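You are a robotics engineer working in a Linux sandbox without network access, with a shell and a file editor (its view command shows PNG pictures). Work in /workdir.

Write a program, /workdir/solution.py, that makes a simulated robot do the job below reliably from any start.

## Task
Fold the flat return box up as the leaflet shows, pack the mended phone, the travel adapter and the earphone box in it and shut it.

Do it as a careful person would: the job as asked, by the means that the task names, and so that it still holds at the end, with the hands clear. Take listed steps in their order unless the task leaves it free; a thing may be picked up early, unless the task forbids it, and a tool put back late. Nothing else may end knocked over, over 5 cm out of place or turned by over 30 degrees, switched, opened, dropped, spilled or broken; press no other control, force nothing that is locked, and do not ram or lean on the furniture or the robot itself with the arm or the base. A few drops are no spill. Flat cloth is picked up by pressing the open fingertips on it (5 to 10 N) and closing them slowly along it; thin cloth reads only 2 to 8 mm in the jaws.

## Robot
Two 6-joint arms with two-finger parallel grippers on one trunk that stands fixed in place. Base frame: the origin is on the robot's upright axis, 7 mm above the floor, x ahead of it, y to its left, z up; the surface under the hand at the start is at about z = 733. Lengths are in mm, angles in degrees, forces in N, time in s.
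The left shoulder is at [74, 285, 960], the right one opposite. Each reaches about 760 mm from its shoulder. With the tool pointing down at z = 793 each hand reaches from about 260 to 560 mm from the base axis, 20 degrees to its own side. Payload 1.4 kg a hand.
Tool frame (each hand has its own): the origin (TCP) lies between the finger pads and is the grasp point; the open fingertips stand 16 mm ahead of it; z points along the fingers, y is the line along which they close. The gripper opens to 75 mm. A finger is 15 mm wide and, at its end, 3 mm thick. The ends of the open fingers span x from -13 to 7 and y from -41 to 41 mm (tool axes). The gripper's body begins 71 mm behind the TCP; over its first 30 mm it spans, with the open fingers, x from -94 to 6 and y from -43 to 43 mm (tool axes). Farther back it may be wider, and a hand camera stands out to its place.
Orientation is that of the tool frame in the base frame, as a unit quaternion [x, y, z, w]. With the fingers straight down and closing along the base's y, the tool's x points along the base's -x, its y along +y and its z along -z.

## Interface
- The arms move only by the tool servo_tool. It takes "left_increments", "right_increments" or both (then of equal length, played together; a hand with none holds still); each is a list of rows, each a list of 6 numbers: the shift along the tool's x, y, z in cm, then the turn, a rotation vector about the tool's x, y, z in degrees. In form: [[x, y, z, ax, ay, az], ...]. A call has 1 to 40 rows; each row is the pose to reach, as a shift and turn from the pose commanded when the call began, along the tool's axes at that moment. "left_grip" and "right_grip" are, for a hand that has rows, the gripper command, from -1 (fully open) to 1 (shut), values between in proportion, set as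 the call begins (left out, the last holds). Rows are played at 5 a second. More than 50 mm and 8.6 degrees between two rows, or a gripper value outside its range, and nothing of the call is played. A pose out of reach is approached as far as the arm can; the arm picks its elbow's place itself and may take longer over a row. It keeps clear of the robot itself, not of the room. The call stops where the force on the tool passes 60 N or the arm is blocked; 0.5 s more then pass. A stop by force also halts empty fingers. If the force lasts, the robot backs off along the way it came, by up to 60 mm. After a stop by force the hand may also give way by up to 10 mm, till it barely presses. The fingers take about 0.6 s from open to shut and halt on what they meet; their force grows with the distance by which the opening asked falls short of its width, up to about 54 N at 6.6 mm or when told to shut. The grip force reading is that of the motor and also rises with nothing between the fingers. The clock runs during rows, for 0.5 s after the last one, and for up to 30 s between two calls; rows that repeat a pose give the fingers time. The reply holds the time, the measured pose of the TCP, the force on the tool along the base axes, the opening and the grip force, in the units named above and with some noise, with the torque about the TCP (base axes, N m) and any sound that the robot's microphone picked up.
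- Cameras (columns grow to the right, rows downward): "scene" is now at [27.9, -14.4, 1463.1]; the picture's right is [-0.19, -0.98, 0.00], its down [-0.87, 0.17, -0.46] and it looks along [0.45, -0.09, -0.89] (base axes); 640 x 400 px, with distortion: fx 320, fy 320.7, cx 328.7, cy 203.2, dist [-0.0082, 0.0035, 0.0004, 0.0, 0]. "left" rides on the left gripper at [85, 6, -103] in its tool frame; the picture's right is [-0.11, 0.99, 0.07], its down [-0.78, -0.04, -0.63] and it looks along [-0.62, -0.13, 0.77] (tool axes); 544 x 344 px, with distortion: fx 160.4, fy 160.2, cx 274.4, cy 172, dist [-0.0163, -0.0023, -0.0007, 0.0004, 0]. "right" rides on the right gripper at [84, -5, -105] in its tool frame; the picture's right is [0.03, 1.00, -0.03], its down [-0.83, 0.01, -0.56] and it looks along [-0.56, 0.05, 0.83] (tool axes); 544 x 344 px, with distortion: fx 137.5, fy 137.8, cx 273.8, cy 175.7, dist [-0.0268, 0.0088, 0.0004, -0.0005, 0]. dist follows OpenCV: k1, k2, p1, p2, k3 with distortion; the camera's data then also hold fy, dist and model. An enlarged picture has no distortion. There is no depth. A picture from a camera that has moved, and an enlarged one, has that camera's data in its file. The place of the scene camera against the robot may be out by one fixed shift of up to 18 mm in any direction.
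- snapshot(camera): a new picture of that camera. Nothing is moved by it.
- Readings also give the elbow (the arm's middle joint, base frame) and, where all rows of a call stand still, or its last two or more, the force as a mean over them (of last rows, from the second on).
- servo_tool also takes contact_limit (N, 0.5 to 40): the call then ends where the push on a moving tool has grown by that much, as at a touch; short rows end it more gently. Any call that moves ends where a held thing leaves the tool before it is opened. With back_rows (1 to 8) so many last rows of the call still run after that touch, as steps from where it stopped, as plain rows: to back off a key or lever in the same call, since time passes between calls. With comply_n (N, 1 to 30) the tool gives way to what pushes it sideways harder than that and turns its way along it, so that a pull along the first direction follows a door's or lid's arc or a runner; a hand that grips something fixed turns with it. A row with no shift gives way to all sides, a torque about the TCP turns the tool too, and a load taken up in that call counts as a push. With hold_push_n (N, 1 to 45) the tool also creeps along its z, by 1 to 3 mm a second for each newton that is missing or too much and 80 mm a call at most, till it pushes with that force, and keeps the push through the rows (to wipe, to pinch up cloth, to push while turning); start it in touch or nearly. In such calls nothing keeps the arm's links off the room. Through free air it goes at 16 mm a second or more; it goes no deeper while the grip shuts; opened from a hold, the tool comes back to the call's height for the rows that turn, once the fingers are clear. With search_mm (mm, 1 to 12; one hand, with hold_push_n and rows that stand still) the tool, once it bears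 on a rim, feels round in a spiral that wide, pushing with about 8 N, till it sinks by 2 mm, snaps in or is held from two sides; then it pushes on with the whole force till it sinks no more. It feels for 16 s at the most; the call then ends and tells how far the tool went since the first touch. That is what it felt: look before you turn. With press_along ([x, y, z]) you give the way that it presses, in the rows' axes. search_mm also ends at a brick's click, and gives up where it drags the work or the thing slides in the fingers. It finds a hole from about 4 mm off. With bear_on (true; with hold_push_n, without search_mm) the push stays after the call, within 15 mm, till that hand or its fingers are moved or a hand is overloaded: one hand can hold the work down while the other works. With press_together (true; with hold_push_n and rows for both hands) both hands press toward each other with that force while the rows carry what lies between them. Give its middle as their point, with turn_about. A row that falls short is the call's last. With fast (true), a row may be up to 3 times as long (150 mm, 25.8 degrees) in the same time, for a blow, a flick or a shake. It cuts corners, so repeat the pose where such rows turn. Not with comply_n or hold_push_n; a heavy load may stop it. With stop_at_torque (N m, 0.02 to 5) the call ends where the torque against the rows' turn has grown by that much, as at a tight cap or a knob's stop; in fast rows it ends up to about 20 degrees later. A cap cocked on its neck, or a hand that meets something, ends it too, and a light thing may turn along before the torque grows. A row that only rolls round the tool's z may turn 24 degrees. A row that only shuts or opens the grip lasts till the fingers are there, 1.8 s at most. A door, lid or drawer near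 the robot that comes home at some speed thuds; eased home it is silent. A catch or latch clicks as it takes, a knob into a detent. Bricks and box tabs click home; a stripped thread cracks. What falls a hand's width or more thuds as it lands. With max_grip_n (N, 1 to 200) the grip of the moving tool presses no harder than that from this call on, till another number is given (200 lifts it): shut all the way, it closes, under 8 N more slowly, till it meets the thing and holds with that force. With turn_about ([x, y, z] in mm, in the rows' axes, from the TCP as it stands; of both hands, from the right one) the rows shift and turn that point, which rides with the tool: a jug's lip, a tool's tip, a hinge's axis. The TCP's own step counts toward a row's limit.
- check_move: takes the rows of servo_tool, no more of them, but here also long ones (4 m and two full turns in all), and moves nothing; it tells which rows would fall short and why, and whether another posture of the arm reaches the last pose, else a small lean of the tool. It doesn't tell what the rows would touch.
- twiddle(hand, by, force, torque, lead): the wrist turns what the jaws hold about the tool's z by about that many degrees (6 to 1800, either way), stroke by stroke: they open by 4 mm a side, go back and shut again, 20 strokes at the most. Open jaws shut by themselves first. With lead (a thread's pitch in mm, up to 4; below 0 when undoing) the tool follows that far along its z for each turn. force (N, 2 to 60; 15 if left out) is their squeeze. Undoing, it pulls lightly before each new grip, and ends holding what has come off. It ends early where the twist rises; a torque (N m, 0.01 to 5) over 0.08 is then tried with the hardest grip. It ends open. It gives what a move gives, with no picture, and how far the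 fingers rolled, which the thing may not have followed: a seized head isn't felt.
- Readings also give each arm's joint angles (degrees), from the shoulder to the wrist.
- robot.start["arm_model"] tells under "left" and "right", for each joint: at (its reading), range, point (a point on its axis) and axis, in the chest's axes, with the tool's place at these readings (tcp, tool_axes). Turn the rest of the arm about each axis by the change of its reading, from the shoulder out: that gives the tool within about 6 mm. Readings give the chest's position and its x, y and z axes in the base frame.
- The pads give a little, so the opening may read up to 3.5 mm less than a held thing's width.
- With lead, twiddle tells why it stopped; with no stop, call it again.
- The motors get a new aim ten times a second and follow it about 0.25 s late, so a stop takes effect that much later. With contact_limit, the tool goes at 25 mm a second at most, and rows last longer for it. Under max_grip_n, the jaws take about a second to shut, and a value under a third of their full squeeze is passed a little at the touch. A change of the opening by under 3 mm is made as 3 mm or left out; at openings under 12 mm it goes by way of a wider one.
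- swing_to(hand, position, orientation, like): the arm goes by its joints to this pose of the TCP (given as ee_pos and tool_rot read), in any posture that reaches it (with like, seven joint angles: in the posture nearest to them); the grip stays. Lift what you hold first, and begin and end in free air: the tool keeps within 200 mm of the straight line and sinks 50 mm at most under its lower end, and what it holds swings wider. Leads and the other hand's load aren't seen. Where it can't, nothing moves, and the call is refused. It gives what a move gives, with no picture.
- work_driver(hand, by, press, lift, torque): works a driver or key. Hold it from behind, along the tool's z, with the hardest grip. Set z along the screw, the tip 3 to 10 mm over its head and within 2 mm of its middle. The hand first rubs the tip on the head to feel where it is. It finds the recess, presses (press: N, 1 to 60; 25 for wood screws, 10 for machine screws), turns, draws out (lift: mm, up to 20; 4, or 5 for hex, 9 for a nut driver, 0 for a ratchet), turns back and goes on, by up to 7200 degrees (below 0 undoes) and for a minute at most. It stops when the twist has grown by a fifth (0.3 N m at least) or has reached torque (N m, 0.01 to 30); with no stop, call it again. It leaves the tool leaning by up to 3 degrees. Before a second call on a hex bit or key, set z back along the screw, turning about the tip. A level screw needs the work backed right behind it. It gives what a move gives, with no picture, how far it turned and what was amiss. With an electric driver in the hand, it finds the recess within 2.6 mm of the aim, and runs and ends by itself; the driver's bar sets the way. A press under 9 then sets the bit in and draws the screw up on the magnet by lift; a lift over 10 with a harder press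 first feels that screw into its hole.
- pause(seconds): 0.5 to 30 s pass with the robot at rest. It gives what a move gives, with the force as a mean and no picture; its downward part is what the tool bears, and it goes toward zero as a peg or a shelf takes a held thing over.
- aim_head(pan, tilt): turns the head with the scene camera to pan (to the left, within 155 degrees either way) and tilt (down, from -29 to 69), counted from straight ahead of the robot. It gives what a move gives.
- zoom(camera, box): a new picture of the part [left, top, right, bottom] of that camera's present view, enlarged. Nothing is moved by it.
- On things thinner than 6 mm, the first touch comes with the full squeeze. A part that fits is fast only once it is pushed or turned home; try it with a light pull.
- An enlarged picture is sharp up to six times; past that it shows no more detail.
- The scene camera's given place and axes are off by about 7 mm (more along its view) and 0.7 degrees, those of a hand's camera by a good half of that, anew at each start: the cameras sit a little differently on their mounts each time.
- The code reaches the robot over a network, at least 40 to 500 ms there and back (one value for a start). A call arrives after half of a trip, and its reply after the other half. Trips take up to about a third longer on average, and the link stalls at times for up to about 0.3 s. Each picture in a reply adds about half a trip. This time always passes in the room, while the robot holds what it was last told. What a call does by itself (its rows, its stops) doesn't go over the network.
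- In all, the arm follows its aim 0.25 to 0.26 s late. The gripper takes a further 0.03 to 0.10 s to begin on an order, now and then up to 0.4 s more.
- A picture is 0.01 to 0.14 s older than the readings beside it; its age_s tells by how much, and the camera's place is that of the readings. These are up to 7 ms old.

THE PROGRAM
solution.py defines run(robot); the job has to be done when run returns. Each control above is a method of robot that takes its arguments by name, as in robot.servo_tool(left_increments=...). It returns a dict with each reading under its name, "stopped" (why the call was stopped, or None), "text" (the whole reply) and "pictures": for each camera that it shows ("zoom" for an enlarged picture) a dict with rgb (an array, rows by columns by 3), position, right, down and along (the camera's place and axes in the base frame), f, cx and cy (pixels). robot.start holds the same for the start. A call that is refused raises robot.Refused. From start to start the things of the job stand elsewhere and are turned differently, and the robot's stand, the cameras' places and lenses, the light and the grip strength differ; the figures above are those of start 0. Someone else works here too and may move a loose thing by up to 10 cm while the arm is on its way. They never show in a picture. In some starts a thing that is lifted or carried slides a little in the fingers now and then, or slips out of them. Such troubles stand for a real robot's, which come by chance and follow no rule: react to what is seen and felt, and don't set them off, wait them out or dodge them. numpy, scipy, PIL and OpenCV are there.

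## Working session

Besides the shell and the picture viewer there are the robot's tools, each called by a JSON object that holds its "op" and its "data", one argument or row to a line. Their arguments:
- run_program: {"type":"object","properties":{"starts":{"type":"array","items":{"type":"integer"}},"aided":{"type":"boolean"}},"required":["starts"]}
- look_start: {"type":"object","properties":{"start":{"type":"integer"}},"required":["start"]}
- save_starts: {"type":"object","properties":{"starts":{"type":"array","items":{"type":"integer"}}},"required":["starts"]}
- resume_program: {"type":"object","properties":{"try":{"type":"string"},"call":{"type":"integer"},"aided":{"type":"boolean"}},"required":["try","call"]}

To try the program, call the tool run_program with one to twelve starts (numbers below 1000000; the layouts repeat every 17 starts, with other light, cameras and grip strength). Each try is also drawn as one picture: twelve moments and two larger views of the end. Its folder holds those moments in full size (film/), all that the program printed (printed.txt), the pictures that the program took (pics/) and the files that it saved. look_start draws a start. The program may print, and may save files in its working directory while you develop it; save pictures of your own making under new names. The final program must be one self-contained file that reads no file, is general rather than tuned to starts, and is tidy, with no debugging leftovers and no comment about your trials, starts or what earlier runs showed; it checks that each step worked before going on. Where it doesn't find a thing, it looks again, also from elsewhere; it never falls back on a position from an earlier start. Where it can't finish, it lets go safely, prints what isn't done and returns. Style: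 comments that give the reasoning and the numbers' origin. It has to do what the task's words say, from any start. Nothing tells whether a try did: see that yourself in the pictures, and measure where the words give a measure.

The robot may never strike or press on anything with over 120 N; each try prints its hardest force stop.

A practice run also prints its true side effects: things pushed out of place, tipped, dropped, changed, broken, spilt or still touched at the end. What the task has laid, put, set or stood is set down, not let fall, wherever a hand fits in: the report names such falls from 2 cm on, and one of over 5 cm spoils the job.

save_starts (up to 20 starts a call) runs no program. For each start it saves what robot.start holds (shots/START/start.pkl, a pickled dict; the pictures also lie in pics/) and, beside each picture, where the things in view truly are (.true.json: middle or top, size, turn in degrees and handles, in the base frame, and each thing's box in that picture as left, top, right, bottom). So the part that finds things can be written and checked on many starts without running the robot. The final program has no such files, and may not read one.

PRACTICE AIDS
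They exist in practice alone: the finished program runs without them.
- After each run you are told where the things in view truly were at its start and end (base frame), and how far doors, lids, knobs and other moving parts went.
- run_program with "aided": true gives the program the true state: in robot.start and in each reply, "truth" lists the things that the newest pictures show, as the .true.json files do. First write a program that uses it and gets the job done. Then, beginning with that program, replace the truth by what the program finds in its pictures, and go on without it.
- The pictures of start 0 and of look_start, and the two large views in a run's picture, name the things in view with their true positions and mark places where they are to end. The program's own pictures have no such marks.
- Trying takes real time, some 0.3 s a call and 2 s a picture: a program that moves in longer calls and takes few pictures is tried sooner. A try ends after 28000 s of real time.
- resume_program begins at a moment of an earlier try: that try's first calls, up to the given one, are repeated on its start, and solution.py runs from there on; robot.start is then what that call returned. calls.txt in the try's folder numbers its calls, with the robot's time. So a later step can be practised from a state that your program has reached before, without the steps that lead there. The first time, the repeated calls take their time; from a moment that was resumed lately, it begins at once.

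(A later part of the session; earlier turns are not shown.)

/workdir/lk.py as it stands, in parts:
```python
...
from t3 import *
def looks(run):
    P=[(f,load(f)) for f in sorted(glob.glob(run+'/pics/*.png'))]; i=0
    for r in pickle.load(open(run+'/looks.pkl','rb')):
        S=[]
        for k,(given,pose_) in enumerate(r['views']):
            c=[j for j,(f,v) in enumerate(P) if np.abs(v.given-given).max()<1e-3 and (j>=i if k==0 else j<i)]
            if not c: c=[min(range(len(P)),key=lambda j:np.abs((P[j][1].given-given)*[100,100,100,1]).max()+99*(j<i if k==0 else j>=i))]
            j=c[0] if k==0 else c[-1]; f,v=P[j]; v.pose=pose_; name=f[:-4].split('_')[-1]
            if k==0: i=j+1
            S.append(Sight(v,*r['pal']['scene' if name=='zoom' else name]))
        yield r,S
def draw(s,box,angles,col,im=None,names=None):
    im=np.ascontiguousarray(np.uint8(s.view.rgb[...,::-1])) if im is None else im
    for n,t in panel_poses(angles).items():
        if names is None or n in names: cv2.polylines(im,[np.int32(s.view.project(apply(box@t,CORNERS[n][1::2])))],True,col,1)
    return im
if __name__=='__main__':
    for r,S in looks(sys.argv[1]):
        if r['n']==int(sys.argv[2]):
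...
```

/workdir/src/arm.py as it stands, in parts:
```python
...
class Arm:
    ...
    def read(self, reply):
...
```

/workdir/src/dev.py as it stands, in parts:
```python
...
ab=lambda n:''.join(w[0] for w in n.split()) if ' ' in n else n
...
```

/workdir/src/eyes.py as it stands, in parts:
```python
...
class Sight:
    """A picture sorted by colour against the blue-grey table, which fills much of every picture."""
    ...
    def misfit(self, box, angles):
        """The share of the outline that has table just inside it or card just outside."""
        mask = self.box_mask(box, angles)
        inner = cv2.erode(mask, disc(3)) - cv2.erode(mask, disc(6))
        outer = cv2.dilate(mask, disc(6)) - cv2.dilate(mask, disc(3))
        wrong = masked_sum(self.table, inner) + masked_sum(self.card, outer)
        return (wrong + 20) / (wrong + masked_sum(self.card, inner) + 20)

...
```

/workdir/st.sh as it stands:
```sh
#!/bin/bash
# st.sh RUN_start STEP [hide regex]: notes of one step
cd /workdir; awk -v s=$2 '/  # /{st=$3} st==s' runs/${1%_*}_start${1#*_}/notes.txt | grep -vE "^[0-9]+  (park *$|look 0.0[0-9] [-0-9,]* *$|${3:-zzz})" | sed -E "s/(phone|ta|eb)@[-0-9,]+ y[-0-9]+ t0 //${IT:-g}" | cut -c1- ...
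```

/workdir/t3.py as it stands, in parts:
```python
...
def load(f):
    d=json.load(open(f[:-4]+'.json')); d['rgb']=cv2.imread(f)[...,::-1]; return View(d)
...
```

```bash
cd /workdir && for s in 21 34 39; do echo == $s; IT=9 ./st.sh 094_$s 14 "carry"; done; grep -h "in box ta\|hand ta\|scene ta" runs/094_*/notes.txt
```

```text
== 21
347  # 14 pack 420,-4,-1
351  scene ta 1.98 10,5,-1
353  hand ta 1.99 -7,-1,1
355  at item r 38,-278,7 F 0,0,1 w54 
356  grip r 38,-278,6 F 1,-1,2 w37 
367  low r -18,50,22 F 1,1,-2 w37 ta@-19,54,24 y89 t1 
369  down r -20,49,11 F -1,-1,4 w37 ta@-20,53,14 y89 t0 
371  out r -19,47,76 F -1,1,0 w45 
375  in box ta 1.75 10,9,-1
== 34
325  # 14 pack 421,-8,-1
326  look 0.10 0,0,0
329  scene ta 1.99 8,2,0
331  hand ta 1.96 6,2,0
339  at item r 104,-344,6 F 1,1,0 w54 
340  grip r 104,-344,7 F 3,0,-1 w37 
345  look 0.17 0,0,0
346  look 0.20 1,0,0
347 LOOK! 0.02 -1,-2,-1 front 94/89 top 17/92 inner 12/87 back 12/42 lid 99/0 flap 62/58 ls 97/90 lfe 107/90 lbe 20/87 lw 120/93 rs 102/91 rfe 113/90 
350  low r -19,26,20 F -2,-2,1 w37 ta@-22,30,26 y91 t24 
352  down r -19,27,19 F -2,1,11 w37 
354  out r -20,21,76 F 0,0,-2 w44 ta@-22,33,14 y89 t0 
357  look 0.32 1,0,0
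358  look 0.21 2,0,0
359 LOOK! 0.09 39,0,0 front 22/89 top 33/92 inner 52/87 back 48/42 lid 19/0 flap 20/58 ls 94/90 lfe 58/90 lbe -1/87 lw 99/93 rs 92/91 rfe 60/90 rbe 11
360  in box ta 1.71 7,6,-8
360 AGAIN pack it did not hold
360  park BOX -39,0,0 
363  pinch r -2,-90,24 F -1,-1,1 w3 BOX -39,-1,0 
364  brought r 1,-93,24 F 2,0,2 w3 BOX -32,-3,-2 phone@40,9,12 y90 t0 ta@-21,33,14 y89 t0 
367  park BOX -32,-3,-2 
368 LOOK! 0.21 41,-1,0 ls 90/90 rs 93/92
369 LOOK! 0.18 41,0,0 ls 95/90 rs 94/92
370 LOOK! 0.18 50,0,-1 front 8/89 top 28/92 inner 71/87 back 45/40 lid 15/-0 flap 1/58 ls 96/90 lfe 54/90 lbe -4/87 lw 94/93 rs 93/92 rfe -5/90 rbe -2
370 AT pack:1531 bring:1074 look:885
372  park BOX -32,-3,-2 
373 LOOK! 0.19 40,0,0
374 LOOK! 0.18 41,1,-1
375 LOOK! 0.16 50,5,1 front 3/89 top 43/92 inner 61/87 back 15/40 lid 45/-0 flap 3/58 ls 104/90 lfe 53/90 lbe 1/87 lw 107/93 rs 86/92 rfe 1/90 rbe -4/
375 AGAIN pack the box does not look as it should
375  park BOX -32,-3,-2 
376 LOOK! 0.19 40,0,0
377 LOOK! 0.18 41,1,-1
378 LOOK! 0.18 54,4,0 front 6/89 top 9/92 inner 91/87 back 57/40 lid 5/-0 flap 1/58 ls 102/90 lfe 41/90 lbe -3/87 lw 104/93 rs 89/92 rfe -5/90 rbe 7/8
378 AT pack:1534 look:885
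380  park BOX -32,-3,-2 
381 LOOK! 0.19 40,0,0
382 LOOK! 0.18 41,1,0
383 LOOK! 0.17 44,0,0 front 10/89 top 61/92 inner 35/87 back 41/40 lid 9/-0 flap 4/58 ls 96/90 lfe 57/90 lbe 6/87 lw 97/93 rs 95/92 rfe 13/90 rbe 24/8
383 AGAIN pack the box does not look as it should
383 GAVE UP 14 packing the travel adapter
383  park BOX -32,-3,-2 
384  end BOX -32,-3,-2 
== 39
343  # 14 pack 421,-15,-1
347  scene ta 1.99 8,-1,1
349  hand ta 1.99 10,0,3
354  at item r 148,-236,12 F 2,1,0 w55 
355  grip r 146,-235,12 F -1,0,0 w37 
360  look 0.12 2,0,-1
361  look 0.16 2,0,-1
362 LOOK! 0.25 48,-6,-1 front 29/89 top 122/92 inner 118/87 back 48/43 lid 7/0 flap 10/58 ls 89/89 lfe -4/90 lbe 99/88 lw 118/86 rs 109/90 rfe -3/90 r
364  down r -23,52,14 F 0,-1,4 w37 ta@-23,36,14 y-92 t1 
366  out r -25,50,76 F 0,1,0 w44 
366 AT pack:1544 carry:1733 look:885
371 AGAIN pack the box does not look as it should
373  in box ta 1.71 11,-5,-6
351  scene ta 1.98 10,5,-1
353  hand ta 1.99 -7,-1,1
375  in box ta 1.75 10,9,-1
421  scene ta 1.87 6,-3,2
423  hand ta 1.87 4,0,1
448  in box ta 1.59 8,1,-1
329  scene ta 1.99 8,2,0
331  hand ta 1.96 6,2,0
360  in box ta 1.71 7,6,-8
328  scene ta 1.99 8,-4,1
330  hand ta 1.99 10,-3,1
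349  in box ta 1.70 -24,-6,-83
347  scene ta 1.99 8,-1,1
349  hand ta 1.99 10,0,3
373  in box ta 1.71 11,-5,-6
```

```bash
cd /workdir && cat src/eyes.py
```

```text
# ---------------------------------------------------------------- cameras
class View:
    """A picture with its lens and the pose of its camera (x right, y down, z along)."""

    def __init__(self, picture):
        self.rgb = np.asarray(picture["rgb"], np.float32)
        self.f = np.array([picture["f"], picture.get("fy", picture["f"])], float)
        self.centre = np.array([picture["cx"], picture["cy"]], float)
        self.dist = np.array(picture.get("dist", np.zeros(5)), float)
        axes = np.array([picture["right"], picture["down"], picture["along"]], float).T
        self.given = pose(Rotation.from_matrix(axes).as_matrix(), picture["position"])
        self.pose = self.given
        self.size = np.array(self.rgb.shape[1::-1])

    def project(self, points, camera=None):
        """Pixels of points; those behind the camera or far outside its view come out far off the picture."""
        c = apply(inv(self.pose if camera is None else camera), points)
        z = np.maximum(c[..., 2], 1e-3)
        x, y = c[..., 0] / z, c[..., 1] / z
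        k1, k2, p1, p2 = self.dist[:4]
        r2 = np.minimum(x * x + y * y, 6.0)
        k = 1 + k1 * r2 + k2 * r2 * r2
        near = r2 < 6.0
        return np.stack([x * k + near * (2 * p1 * x * y + p2 * (r2 + 2 * x * x)),
                         y * k + near * (2 * p2 * x * y + p1 * (r2 + 2 * y * y))], -1) * self.f + self.centre

    def rays(self, pixels):
        matrix = np.array([[self.f[0], 0, self.centre[0]], [0, self.f[1], self.centre[1]], [0, 0, 1]])
        xy = cv2.undistortPoints(np.asarray(pixels, float).reshape(-1, 1, 2), matrix, self.dist).reshape(-1, 2)
        return np.c_[xy, np.ones(len(xy))] @ self.pose[:3, :3].T

    def on_plane(self, pixels, z):
        d = self.rays(pixels)
        return self.pose[:3, 3] + d * ((z - self.pose[2, 3]) / d[:, 2:])

    def inside(self, pixels, border=2):
        return ((pixels > border) & (pixels < self.size - 1 - border)).all(-1)


def sample(image, pixels):
    p = np.clip(pixels, -10, 3000).astype(np.float32)
    return cv2.remap(image, p[..., 0], p[..., 1], cv2.INTER_LINEAR, borderMode=cv2.BORDER_REPLICATE)


def twist(v):
    """A small motion from three shifts (mm) and three turns (degrees)."""
    return pose(rotv(np.radians(v[3:6])), v[:3])


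def tone_of(rgb):
    """Warmth (log red/blue), greenness and log brightness: a colour cast or the light only shifts these."""
    r, g, b = np.moveaxis(np.log(cv2.GaussianBlur(rgb, (0, 0), 0.8) + 8), -1, 0)
    return np.stack([r - b, g - (r + b) / 2, (r + g + b) / 3], -1)


def ramp(x, low, high):
    return np.clip((x - low) / (high - low), 0, 1)


def disc(radius):
    return cv2.getStructuringElement(cv2.MORPH_ELLIPSE, (2 * int(radius) + 1,) * 2)


def silhouette(shape, solids):
    """Mask of convex solids, each given by the pixels of its corners."""
    mask = np.zeros(shape, np.uint8)
    for corners in solids:
        cv2.fillConvexPoly(mask, cv2.convexHull(np.int32(np.clip(corners, -1500, 2000) * 16)), 1, shift=4)
    return mask


def masked_sum(image, mask):
    return cv2.mean(image, mask)[0] * cv2.countNonZero(mask)


def search(score, guess, bounds, rounds=45):
    """Maximise a score of many parameter sets at once; where it is indifferent, stay near the guess."""
    guess, bounds = np.array(guess, float), np.array(bounds, float)
    span = bounds[:, 1] - bounds[:, 0]

    def cost(p):
        return 60 * (((p.T - guess) / span) ** 2).sum(1) - score(p)
    start = np.clip(guess, bounds[:, 0] + 0.01, bounds[:, 1] - 0.01)
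    best = differential_evolution(cost, bounds, x0=start, popsize=10, maxiter=rounds, tol=0, mutation=(0.4, 0.9), recombination=0.8,
                                  seed=0, polish=False, vectorized=True, updating="deferred")
    return best.x, -best.fun


def grid(xs, ys):
    return np.stack([*np.meshgrid(xs, ys, indexing="ij"), np.zeros((len(xs), len(ys)))], -1)


CELL = 4.0
PLAN = grid(np.arange(120, 940, CELL), np.arange(-600, 601, CELL))       # the table as seen from above
AROUND = grid(*[np.arange(-340, 341, CELL)] * 2)


def depth_in(yaw, x0, x1, half_width):
    """How deep each cell around the origin lies within a turned rectangle (below 0: outside)."""
    x, y, _ = np.moveaxis(AROUND @ rot(EZ, yaw), -1, 0)
    return np.minimum(np.minimum(x - x0, x1 - x), half_width - np.abs(y))


def summed(image, kernel):
    return cv2.filter2D(np.float32(image), -1, np.float32(kernel), borderType=cv2.BORDER_CONSTANT)


def palette(view, z):
    """The table's tone in this camera, and how much warmer and redder the card is: the bluest parts ahead are table."""
    pixels = view.project(grid(np.arange(340, 720, CELL), np.arange(-450, 450, CELL)) + z * EZ)
    tones = sample(tone_of(view.rgb), pixels)[view.inside(pixels)]
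    table = np.median(tones[tones[:, 0] < np.percentile(tones[:, 0], 50)], 0)
    warmth, green, _ = (tones - table).T
    card = (warmth > 0.42) & (warmth < 1.1)
    return table, np.median(np.r_[0.6, warmth[card]]), np.median(np.r_[0.23, (warmth / 2 - green)[card]])


def box_solids(view, box, angles):
    return [view.project(apply(box @ t, CORNERS[name])) for name, t in panel_poses(angles).items()]


class Sight:
    """A picture sorted by colour against the blue-grey table, which fills much of every picture."""

    def __init__(self, view, table, card, red=0.23):
        self.view = view
        tone = tone_of(view.rgb)
        near = (np.abs(tone - table) < (0.11, 0.06, 0.4)).all(-1)
        warmth, green, light = np.moveaxis(np.float32(tone - (np.median(tone[near], 0) if near.mean() > 0.05 else table)), -1, 0)
        self.tone = np.dstack([warmth, green, light])  # DEV
        # Grey things (arms, floor, adapter) are about 0.22 warmer than the table, the card about 0.6.
        self.table = ramp(np.abs(warmth), 0.16, 0.09) * ramp(np.abs(green), 0.1, 0.05) * ramp(light, -0.6, -0.4) * ramp(light, 0.3, 0.18)
        hue = green / np.maximum(warmth, 0.1)         # red -0.3, orange -0.1 to 0.2, yellow 0.35
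        # Red against green tells orange from card: even pale with glare, it has 0.15 more.
        orange = ramp(warmth / 2 - green - red, 0.07, 0.14) * ramp(np.abs(hue - 0.03), 0.27, 0.2)
        self.card = ramp(warmth / card, 0.5, 0.7) * ramp(warmth / card, 2.1, 1.8)
        self.colour = {"blue": ramp(warmth, -0.09, -0.18),
                       "orange": orange,
                       "white": ramp(light, 0.08, 0.2) * (1 - self.card) * ramp(np.abs(warmth - 0.25), 0.25, 0.15)}
        # What is neither card nor table may hide the card, so it hardly counts against it.
        self.evidence = np.float32(1.05 * self.card - 0.95 * self.table - 0.05)
        # The open flutes make a cut edge a dark line.
        lines = cv2.morphologyEx(light, cv2.MORPH_BLACKHAT, disc(5))
        self.flutes = cv2.GaussianBlur(np.float32(ramp(lines, 0.05, 0.45) * cv2.dilate(self.card, disc(3))), (0, 0), 1.5)

    def from_above(self, image, z):
        pixels = self.view.project(PLAN + z * EZ)
        return sample(np.float32(image), pixels) * self.view.inside(pixels)

    def box_score(self, boxes, angles, edged):
        """For a stack of poses and angles: card covered less table covered, plus cut edges that lie on dark lines."""
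        view, poses = self.view, panel_poses(angles)
        total = np.array([masked_sum(self.evidence, silhouette(self.card.shape, c)) for c in zip(*box_solids(view, boxes, angles))])
        for name in [n for n in edged if len(CUT_EDGES.get(n, ()))]:
            t, edge = boxes @ poses[name], CUT_EDGES[name]
            points = apply(t, edge[:, :3])
            to_eye = view.pose[:3, 3] - points
            facing = (edge[:, 3:] @ np.swapaxes(t[:, :3, :3], 1, 2) * to_eye).sum(-1) / np.linalg.norm(to_eye, axis=-1)
            pixels = view.project(points)
            total += 30 * (sample(self.flutes, pixels) * view.inside(pixels) * ramp(facing, 0.2, 0.7)).sum(1)
        return total

    def box_mask(self, box, angles):
        return silhouette(self.card.shape, box_solids(self.view, box, angles))

    def misfit(self, box, angles):
        """The share of the outline that has table just inside it or card just outside."""
        mask = self.box_mask(box, angles)
        inner = cv2.erode(mask, disc(3)) - cv2.erode(mask, disc(6))
        outer = cv2.dilate(mask, disc(6)) - cv2.dilate(mask, disc(3))
        wrong = masked_sum(self.table, inner) + masked_sum(self.card, outer)
        return (wrong + 20) / (wrong + masked_sum(self.card, inner) + 20)

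    def find_item(self, item, z, where):
        """The best match (score up to 2, pose) for an item that lies at height z on the cells `where` of the plan."""
        length, width, height = item.size
        own = self.colour[item.colour]
        foreign = np.maximum((1 - self.table) * (1 - self.card), own)
        maps = [self.from_above(m, z + height / 2) for m in (1 - foreign, own)]
        if item.colour != "blue":          # the phone's white keys lie within its blue frame
            maps[1] *= 1 - cv2.morphologyEx(np.uint8(self.from_above(cv2.dilate(self.colour["blue"], disc(1)), z + height / 2) > 0.7),
                                            cv2.MORPH_CLOSE, disc(int(26 / CELL)))
        matches = []
        for yaw in range(0, 180, 12):
            depth = depth_in(yaw, -length / 2, length / 2, width / 2)[60:-60, 60:-60]
            inside, ring = depth > 0, (depth < -14) & (depth > -28)
            # An item fills its rectangle, lies free all round (unlike the labels and cases of the
            # chargers' row) and shows its colour on a good part of it.
            score = summed(maps[0], ring / ring.sum() - inside / inside.sum()) + np.minimum(summed(maps[1], inside / inside.sum()) / item.share, 1)
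            cell = np.unravel_index((score * where).argmax(), score.shape)
            matches.append((score[cell] * where[cell], *PLAN[cell][:2], yaw))
        match, *guess = max(matches)
        corners = np.array([(x, y, h) for x in (-length / 2, length / 2) for y in (-width / 2, width / 2) for h in (0, height)])
        evidence = np.float32(own + foreign - 1)

        def fit(p):
            solids = self.view.project(apply(flat_pose(p[0], p[1], z, p[2]), corners * p[3][:, None, None]))
            return 3 * np.array([masked_sum(evidence, silhouette(own.shape, [s])) for s in solids])
        p, _ = search(fit, guess + [1], [(g - 20, g + 20) for g in guess] + [(0.85, 1.15)], 30)
        # The pins of a Europlug are 19 mm apart; x is to point their way.
        pins = [(length / 2 * p[3] + x, y, height / 2) for x in range(5, 17, 2) for y in (-11.5, -9.5, -7.5, 7.5, 9.5, 11.5)]
        ways = [flat_pose(p[0], p[1], z, p[2] + turn) for turn in (0, 180)]
        return match, max(ways, key=lambda way: sample(np.float32(foreign), self.view.project(apply(way, pins))).sum())


def fit_box(sights, box, angles, ranges, shift, turn):
    """The box's place, and the folds named in ranges, that explain the pictures best; first the fit's score."""
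    names = list(ranges)

    def state(p):
        return flat_pose(p[0], p[1], box[2, 3], p[2]), {**angles, **dict(zip(names, p[3:]))}
    guess = [box[0, 3], box[1, 3], yaw_of(box)]
    bounds = [(g - d, g + d) for g, d in zip(guess, (shift, shift, turn))] + list(ranges.values())
    p, best = search(lambda p: sum(s.box_score(*state(p), names) for s in sights), guess + [angles[n] for n in names], bounds)
    return (best, *state(p))


BLANK_EDGES = np.vstack(list(CUT_EDGES.values()))


def blank_edges(view, camera, reach):
    """Where the flat blank's edges show within so many pixels of their predicted places."""
    points, normals = BLANK_EDGES[:, :3].copy(), BLANK_EDGES[:, 3:]
    # An edge turned away shows its upper rim; of one that faces the camera, the upper third still looks like card.
    points[:, 2] = np.where(((camera[:3, 3] - points) * normals).sum(1) > 0, 1.9, CARD)
    pixels = view.project(points, camera)
    along = view.project(points + np.cross(EZ, normals), camera) - pixels
    out = np.c_[along[:, 1], -along[:, 0]] / (np.linalg.norm(along, axis=1)[:, None] + 1e-9)
    out *= np.sign(((view.project(points + normals, camera) - pixels) * out).sum(1))[:, None]
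    steps = np.arange(-reach - 3, reach + 3.01, 0.5)
    profile = sample(view.rgb, pixels[:, None] + steps[None, :, None] * out[:, None])
    warmth = profile[..., 0] - profile[..., 2]
    drop, steps = warmth[:, :-4] - warmth[:, 4:], steps[2:-2]
    rows, window = np.arange(len(points)), np.arange(-4, 5)
    peak = 4 + (drop * np.exp(-0.5 * (steps / reach) ** 2))[:, 4:-4].argmax(1)
    weights = np.clip(drop[rows[:, None], peak[:, None] + window] - 0.2 * drop[rows, peak][:, None], 0, None)
    found = pixels + (steps[peak] + 0.5 * (weights @ window) / (weights.sum(1) + 1e-9))[:, None] * out
    bluer_outside = profile[rows, peak + 7, 2] > 1.05 * profile[rows, peak - 3, 2]
    good = view.inside(found, 4) & view.inside(pixels) & (drop[rows, peak] > 12) & bluer_outside
    return points[good], found[good], out[good]


def aim_at_blank(view, camera):
    """Turn a roughly known camera (box frame) so that the flat blank's outline falls on the card's."""
    warmth = cv2.GaussianBlur(view.rgb[..., 0] - view.rgb[..., 2], (0, 0), 2.5)
    probes = np.stack([BLANK_EDGES[::2, :3] + side * BLANK_EDGES[::2, 3:] for side in (-8, 8)])

    def contrast(candidate):
        pixels = view.project(probes, candidate)
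        within, without = sample(warmth, pixels)
        return ((within - without) * view.inside(pixels).all(0)).sum()
    return max((camera @ twist(np.array([0, 0, 0, a, b, roll])) for roll in range(-6, 7, 3)
                for a in np.arange(-14, 14.1, 1.4) for b in np.arange(-11.2, 11.3, 1.4)), key=contrast)


def locate_camera(view, camera):
    """The camera's pose in the frame of the flat blank, with its covariance; None if the edges don't match."""
    for reach in (10, 8, 5, 3, 2, 2):
        points, found, out = blank_edges(view, camera, reach)
        if len(points) < 60:
            return None

        def residuals(motion):
            return ((view.project(points, camera @ twist(motion)) - found) * out).sum(1)
        for _ in range(3):
            r = residuals(np.zeros(6))
            j = np.stack([(residuals(0.01 * e) - r) / 0.01 for e in np.eye(6)], 1)
            weight = 1 / (1 + (4 * r / reach) ** 2)
            normal = j.T @ (j * weight[:, None])
            camera = camera @ twist(-np.linalg.solve(normal + 0.01 * reach ** 2 * np.eye(6), j.T @ (weight * r)))
    # An edge is found to about half a pixel.
    return (camera, 0.25 * np.linalg.inv(normal + 1e-6 * np.eye(6))) if np.median(np.abs(r)) < 0.5 else None
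```

```bash
cd /workdir && cat > lk2.py <<'E'
"""lk2.py run:call ... : scene picture with the TRUE outline, and the card / table classes"""
from lk import *
ims=[]
for a in sys.argv[1:]:
    run,n=a.split(':'); run='runs/%s_start%s'%tuple(run.split('_'))
    for r,S in looks(run):
        if r['n']==int(n):
            s=S[0]; box,A=(r['T'],r['A']) if r['T'] is not None else (r['box'],r['angles']); print(a,'misfit true %.2f'%s.misfit(box,A),'model %.2f'%s.misfit(r['box'],r['angles']),{ab(k):(round(r['angles'][k]),round(A[k])) for k in A if abs(A[k]-r['angles'][k])>4})
            m=np.hstack([draw(s,r['box'],r['angles'],(0,0,255)),np.uint8(255*np.dstack([s.table,s.card,s.colour['orange']]))])
            ims.append(cv2.resize(m,(1000,int(1000*m.shape[0]/m.shape[1])),interpolation=cv2.INTER_AREA)); break
cv2.imwrite('pics/a.png',np.vstack(ims))
E
python3 lk2.py 094_34:357 094_39:360
```

```text
Traceback (most recent call last):
  File "/workdir/lk2.py", line 8, in <module>
    s=S[0]; box,A=(r['T'],r['A']) if r['T'] is not None else (r['box'],r['angles']); print(a,'misfit true %.2f'%s.misfit(box,A),'model %.2f'%s.misfit(r['box'],r['angles']),{ab(k):(round(r['angles'][k]),round(A[k])) for k in A if abs(A[k]-r['angles'][k])>4})
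                                                                                                                                                                             ^^
NameError: name 'ab' is not defined. Did you mean: 'a'?
```

View /workdir/pics/a.png

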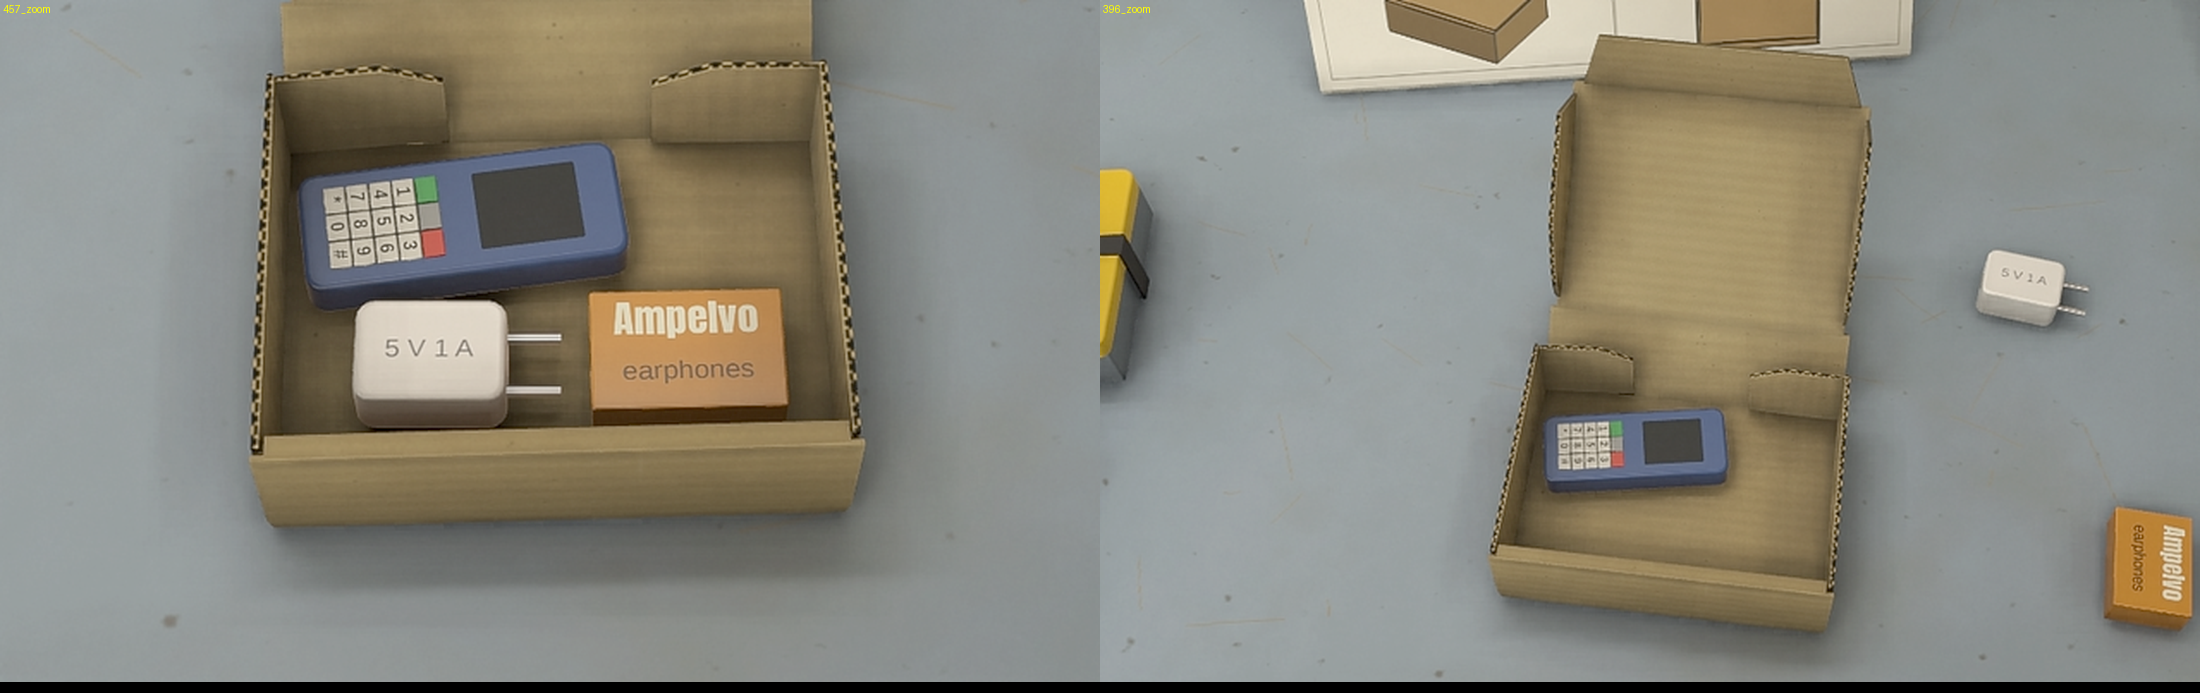

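```bash
cd /workdir && sed -i 's/{ab(k):/{k:/' lk2.py && python3 lk2.py 094_34:357 094_39:360
```

```text
094_34:357 misfit true 0.10 model 0.27 {'front': (94, 89), 'top': (17, 92), 'inner': (12, 87), 'back': (12, 42), 'lid': (99, 0), 'left side': (97, 90), 'left front ear': (107, 90), 'left back ear': (20, 87), 'left wing': (120, 93), 'right side': (102, 91), 'right front ear': (113, 90), 'right back ear': (18, 87), 'right wing': (124, 87)}
094_39:360 misfit true 0.01 model 0.01 {'back': (32, 43), 'lid': (15, 0), 'flap': (51, 58)}
```

View /workdir/pics/a.png

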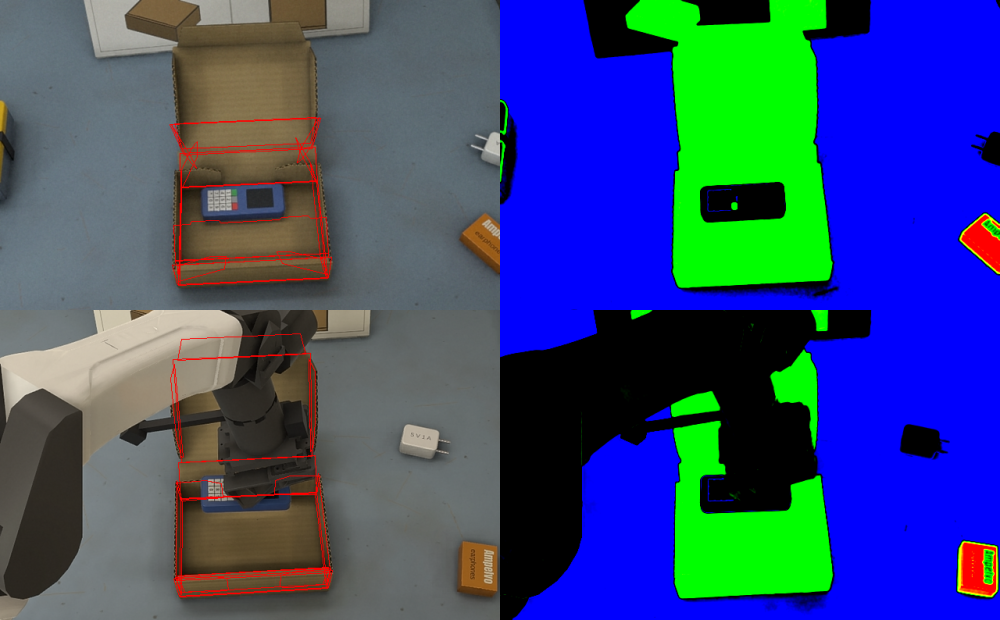

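```bash
cd /workdir && grep -n "^35[0-3]\b\|^ *35[0-3][ :.]" runs/094_start21/calls.txt | cut -c1-200; ls runs/094_start21/pics | grep png | tail -n +150 | head -8; cat t5.py; cat mont.py; head -12 t3.py
```

```text
350:350 838.5 s zoom
351:351 838.6 s zoom
352:352 845.2 s servo_tool
353:353 845.3 s snapshot
import pickle,json,glob,sys
exec(open('solution.py').read())
from PIL import Image
def vw(f):
    d=json.load(open(f[:-4]+'.json')); d['rgb']=np.array(Image.open(f).convert('RGB')); return View(d)
for run in sys.argv[1:]:
    S=pickle.load(open(run+'/start.pkl','rb')); v=View(S['pictures']['scene']); tr=json.load(open(glob.glob(run+'/pics/*scene.true.json')[0]))
    tr={t['name']:t for t in (tr if isinstance(tr,list) else tr['things'])}
    z=tr['flat return box']['centre'][2]-1.5; s=Sight(v,*palette(v,z)); out=[]
    for it,n in((ADAPTER,'travel adapter'),(EARPHONES,'earphone box')):
        if n not in tr: continue
        c=np.array(tr[n]['centre']); near=np.linalg.norm(PLAN[...,:2]-c[:2],axis=-1)<50
        m,p=s.find_item(it,z,near); m2,p2=s.find_item(it,z,~near&(PLAN[...,0]>250)&(PLAN[...,0]<760)&(abs(PLAN[...,1])<520))
        out.append('%.2f (%.2f %s) %4d'%(m,m2,I(p2[:2,3]),(yaw_of(p)-tr[n]['yaw']+90)%360-90))
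    print(run,*out)
import sys,glob
from PIL import Image,ImageDraw
# mont.py cols width files...
cols=int(sys.argv[1]); w=int(sys.argv[2]); fs=sys.argv[3:]
h=int(w*0.63); W=Image.new('RGB',(cols*w,((len(fs)+cols-1)//cols)*h))
for i,f in enumerate(fs):
    im=Image.open(f).convert('RGB'); k=min(w/im.width,h/im.height); im=im.resize((int(im.width*k),int(im.height*k)),Image.LANCZOS)
    im=im.point(lambda v:int(255*(v/255)**0.75))
    ImageDraw.Draw(im).text((3,3),f.split('/')[-1][:-4],fill=(255,255,0))
    W.paste(im,((i%cols)*w,(i//cols)*h))
W.save('/workdir/pics/a.png')
import sys,pickle,json,glob,time
exec(''.join(open(f'/workdir/src/{n}.py').read() for n in 'kin model eyes table'.split()))
np.set_printoptions(precision=1,suppress=True,linewidth=200)
def load(f):
    d=json.load(open(f[:-4]+'.json')); d['rgb']=cv2.imread(f)[...,::-1]; return View(d)
if __name__=='__main__':
  out=[]
  for n in (19,24,27):
    v=load(f'runs/047_start{n}/pics/003_scene.png'); pal=palette(v,738)
    S=Sight(v,*pal); t0=time.time()
    B=max([fit_box([S],flat_pose(430,-50,740,y),{},{},220,55) for y in (0,90,180,270)],key=lambda r:r[0])[1]
    T=Table(S,B); st=[T.station(*a) for a in((430,-40),(430,-205),(322,60),(420,-100))]; print(st,time.time()-t0); t0=time.time()
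```

```bash
cd /workdir && cat > pic.py <<'E'
"""picture file of a call number in a run"""
import glob,re
def picture(run,call):
    calls=[l.split() for l in open(run+'/calls.txt') if re.match(r'\d+ ',l)]
    shots=[int(c[0]) for c in calls if c[3] in('zoom','snapshot')]
    return calls,shots
if __name__=='__main__':
    c,s=picture('runs/094_start21',353); f=sorted(glob.glob('runs/094_start21/pics/*.png')); print(len(c),len(s),len(f),[x[-14:] for x in f[:8]+f[-5:]],open(f[-1][:-4]+'.json').read()[:600])
E
python3 pic.py
```

```text
542 131 134 ['s/000_left.png', '/000_right.png', '/000_scene.png', '/005_scene.png', 's/006_zoom.png', 's/009_left.png', 's/011_left.png', 's/014_left.png', 's/563_zoom.png', 's/595_zoom.png', 's/596_zoom.png', 's/597_zoom.png', 's/598_zoom.png'] {"position": [32.1, -5.5, 1465.6], "right": [-0.0705, -0.9975, 0.0], "down": [-0.872, 0.0617, -0.4856], "along": [0.4844, -0.0343, -0.8742], "f": 826.9, "cx": 342.1, "cy": 49.7, "age_s": 0.055}
```

```bash
cd /workdir && cat > pic.py <<'E'
"""picture files by call number"""
import glob,re,sys
def pictures(run):
    calls=[l.split() for l in open(run+'/calls.txt') if re.match(r'\d+ ',l)]
    shots=[int(c[0]) for c in calls if c[3] in('zoom','snapshot')]
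    files=sorted(glob.glob(run+'/pics/*.png'),key=lambda f:int(f.split('/')[-1].split('_')[0]))
    return dict(zip(shots[::-1],files[::-1]))
def named(a):
    run,n=a.split(':'); return pictures('runs/%s_start%s'%tuple(run.split('_')))[int(n)]
if __name__=='__main__': print(*map(named,sys.argv[1:]))
E
python3 - <<'E'
s=open('/workdir/lk.py').read()
a=s.index('    P=[(f,load'); b=s.index('def draw')
s=s[:a]+'''    from pic import pictures
    P=pictures(run)
    for r in pickle.load(open(run+'/looks.pkl','rb')):
        if only and r['n'] not in only: continue
        S=[]
        for k,(given,pose_) in enumerate(r['views']):
            f=P[r['n']] if k==0 else P[max(n for n in P if n<r['n'] and 'zoom' not in P[n])]
            v=load(f); v.pose=pose_; name=f[:-4].split('_')[-1]
            S.append(Sight(v,*r['pal']['scene' if name=='zoom' else name]))
        yield r,S
'''+s[b:]
s=s.replace('def looks(run):','def looks(run,only=None):').replace('in looks(sys.argv[1]):','in looks(sys.argv[1],[int(sys.argv[2])]):')
open('/workdir/lk.py','w').write(s)
E
sed -i 's/in looks(run):/in looks(run,[int(n)]):/' lk2.py; python3 mont.py 2 600 $(python3 pic.py 094_21:353 094_39:349)
```

```text
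(no output)
```

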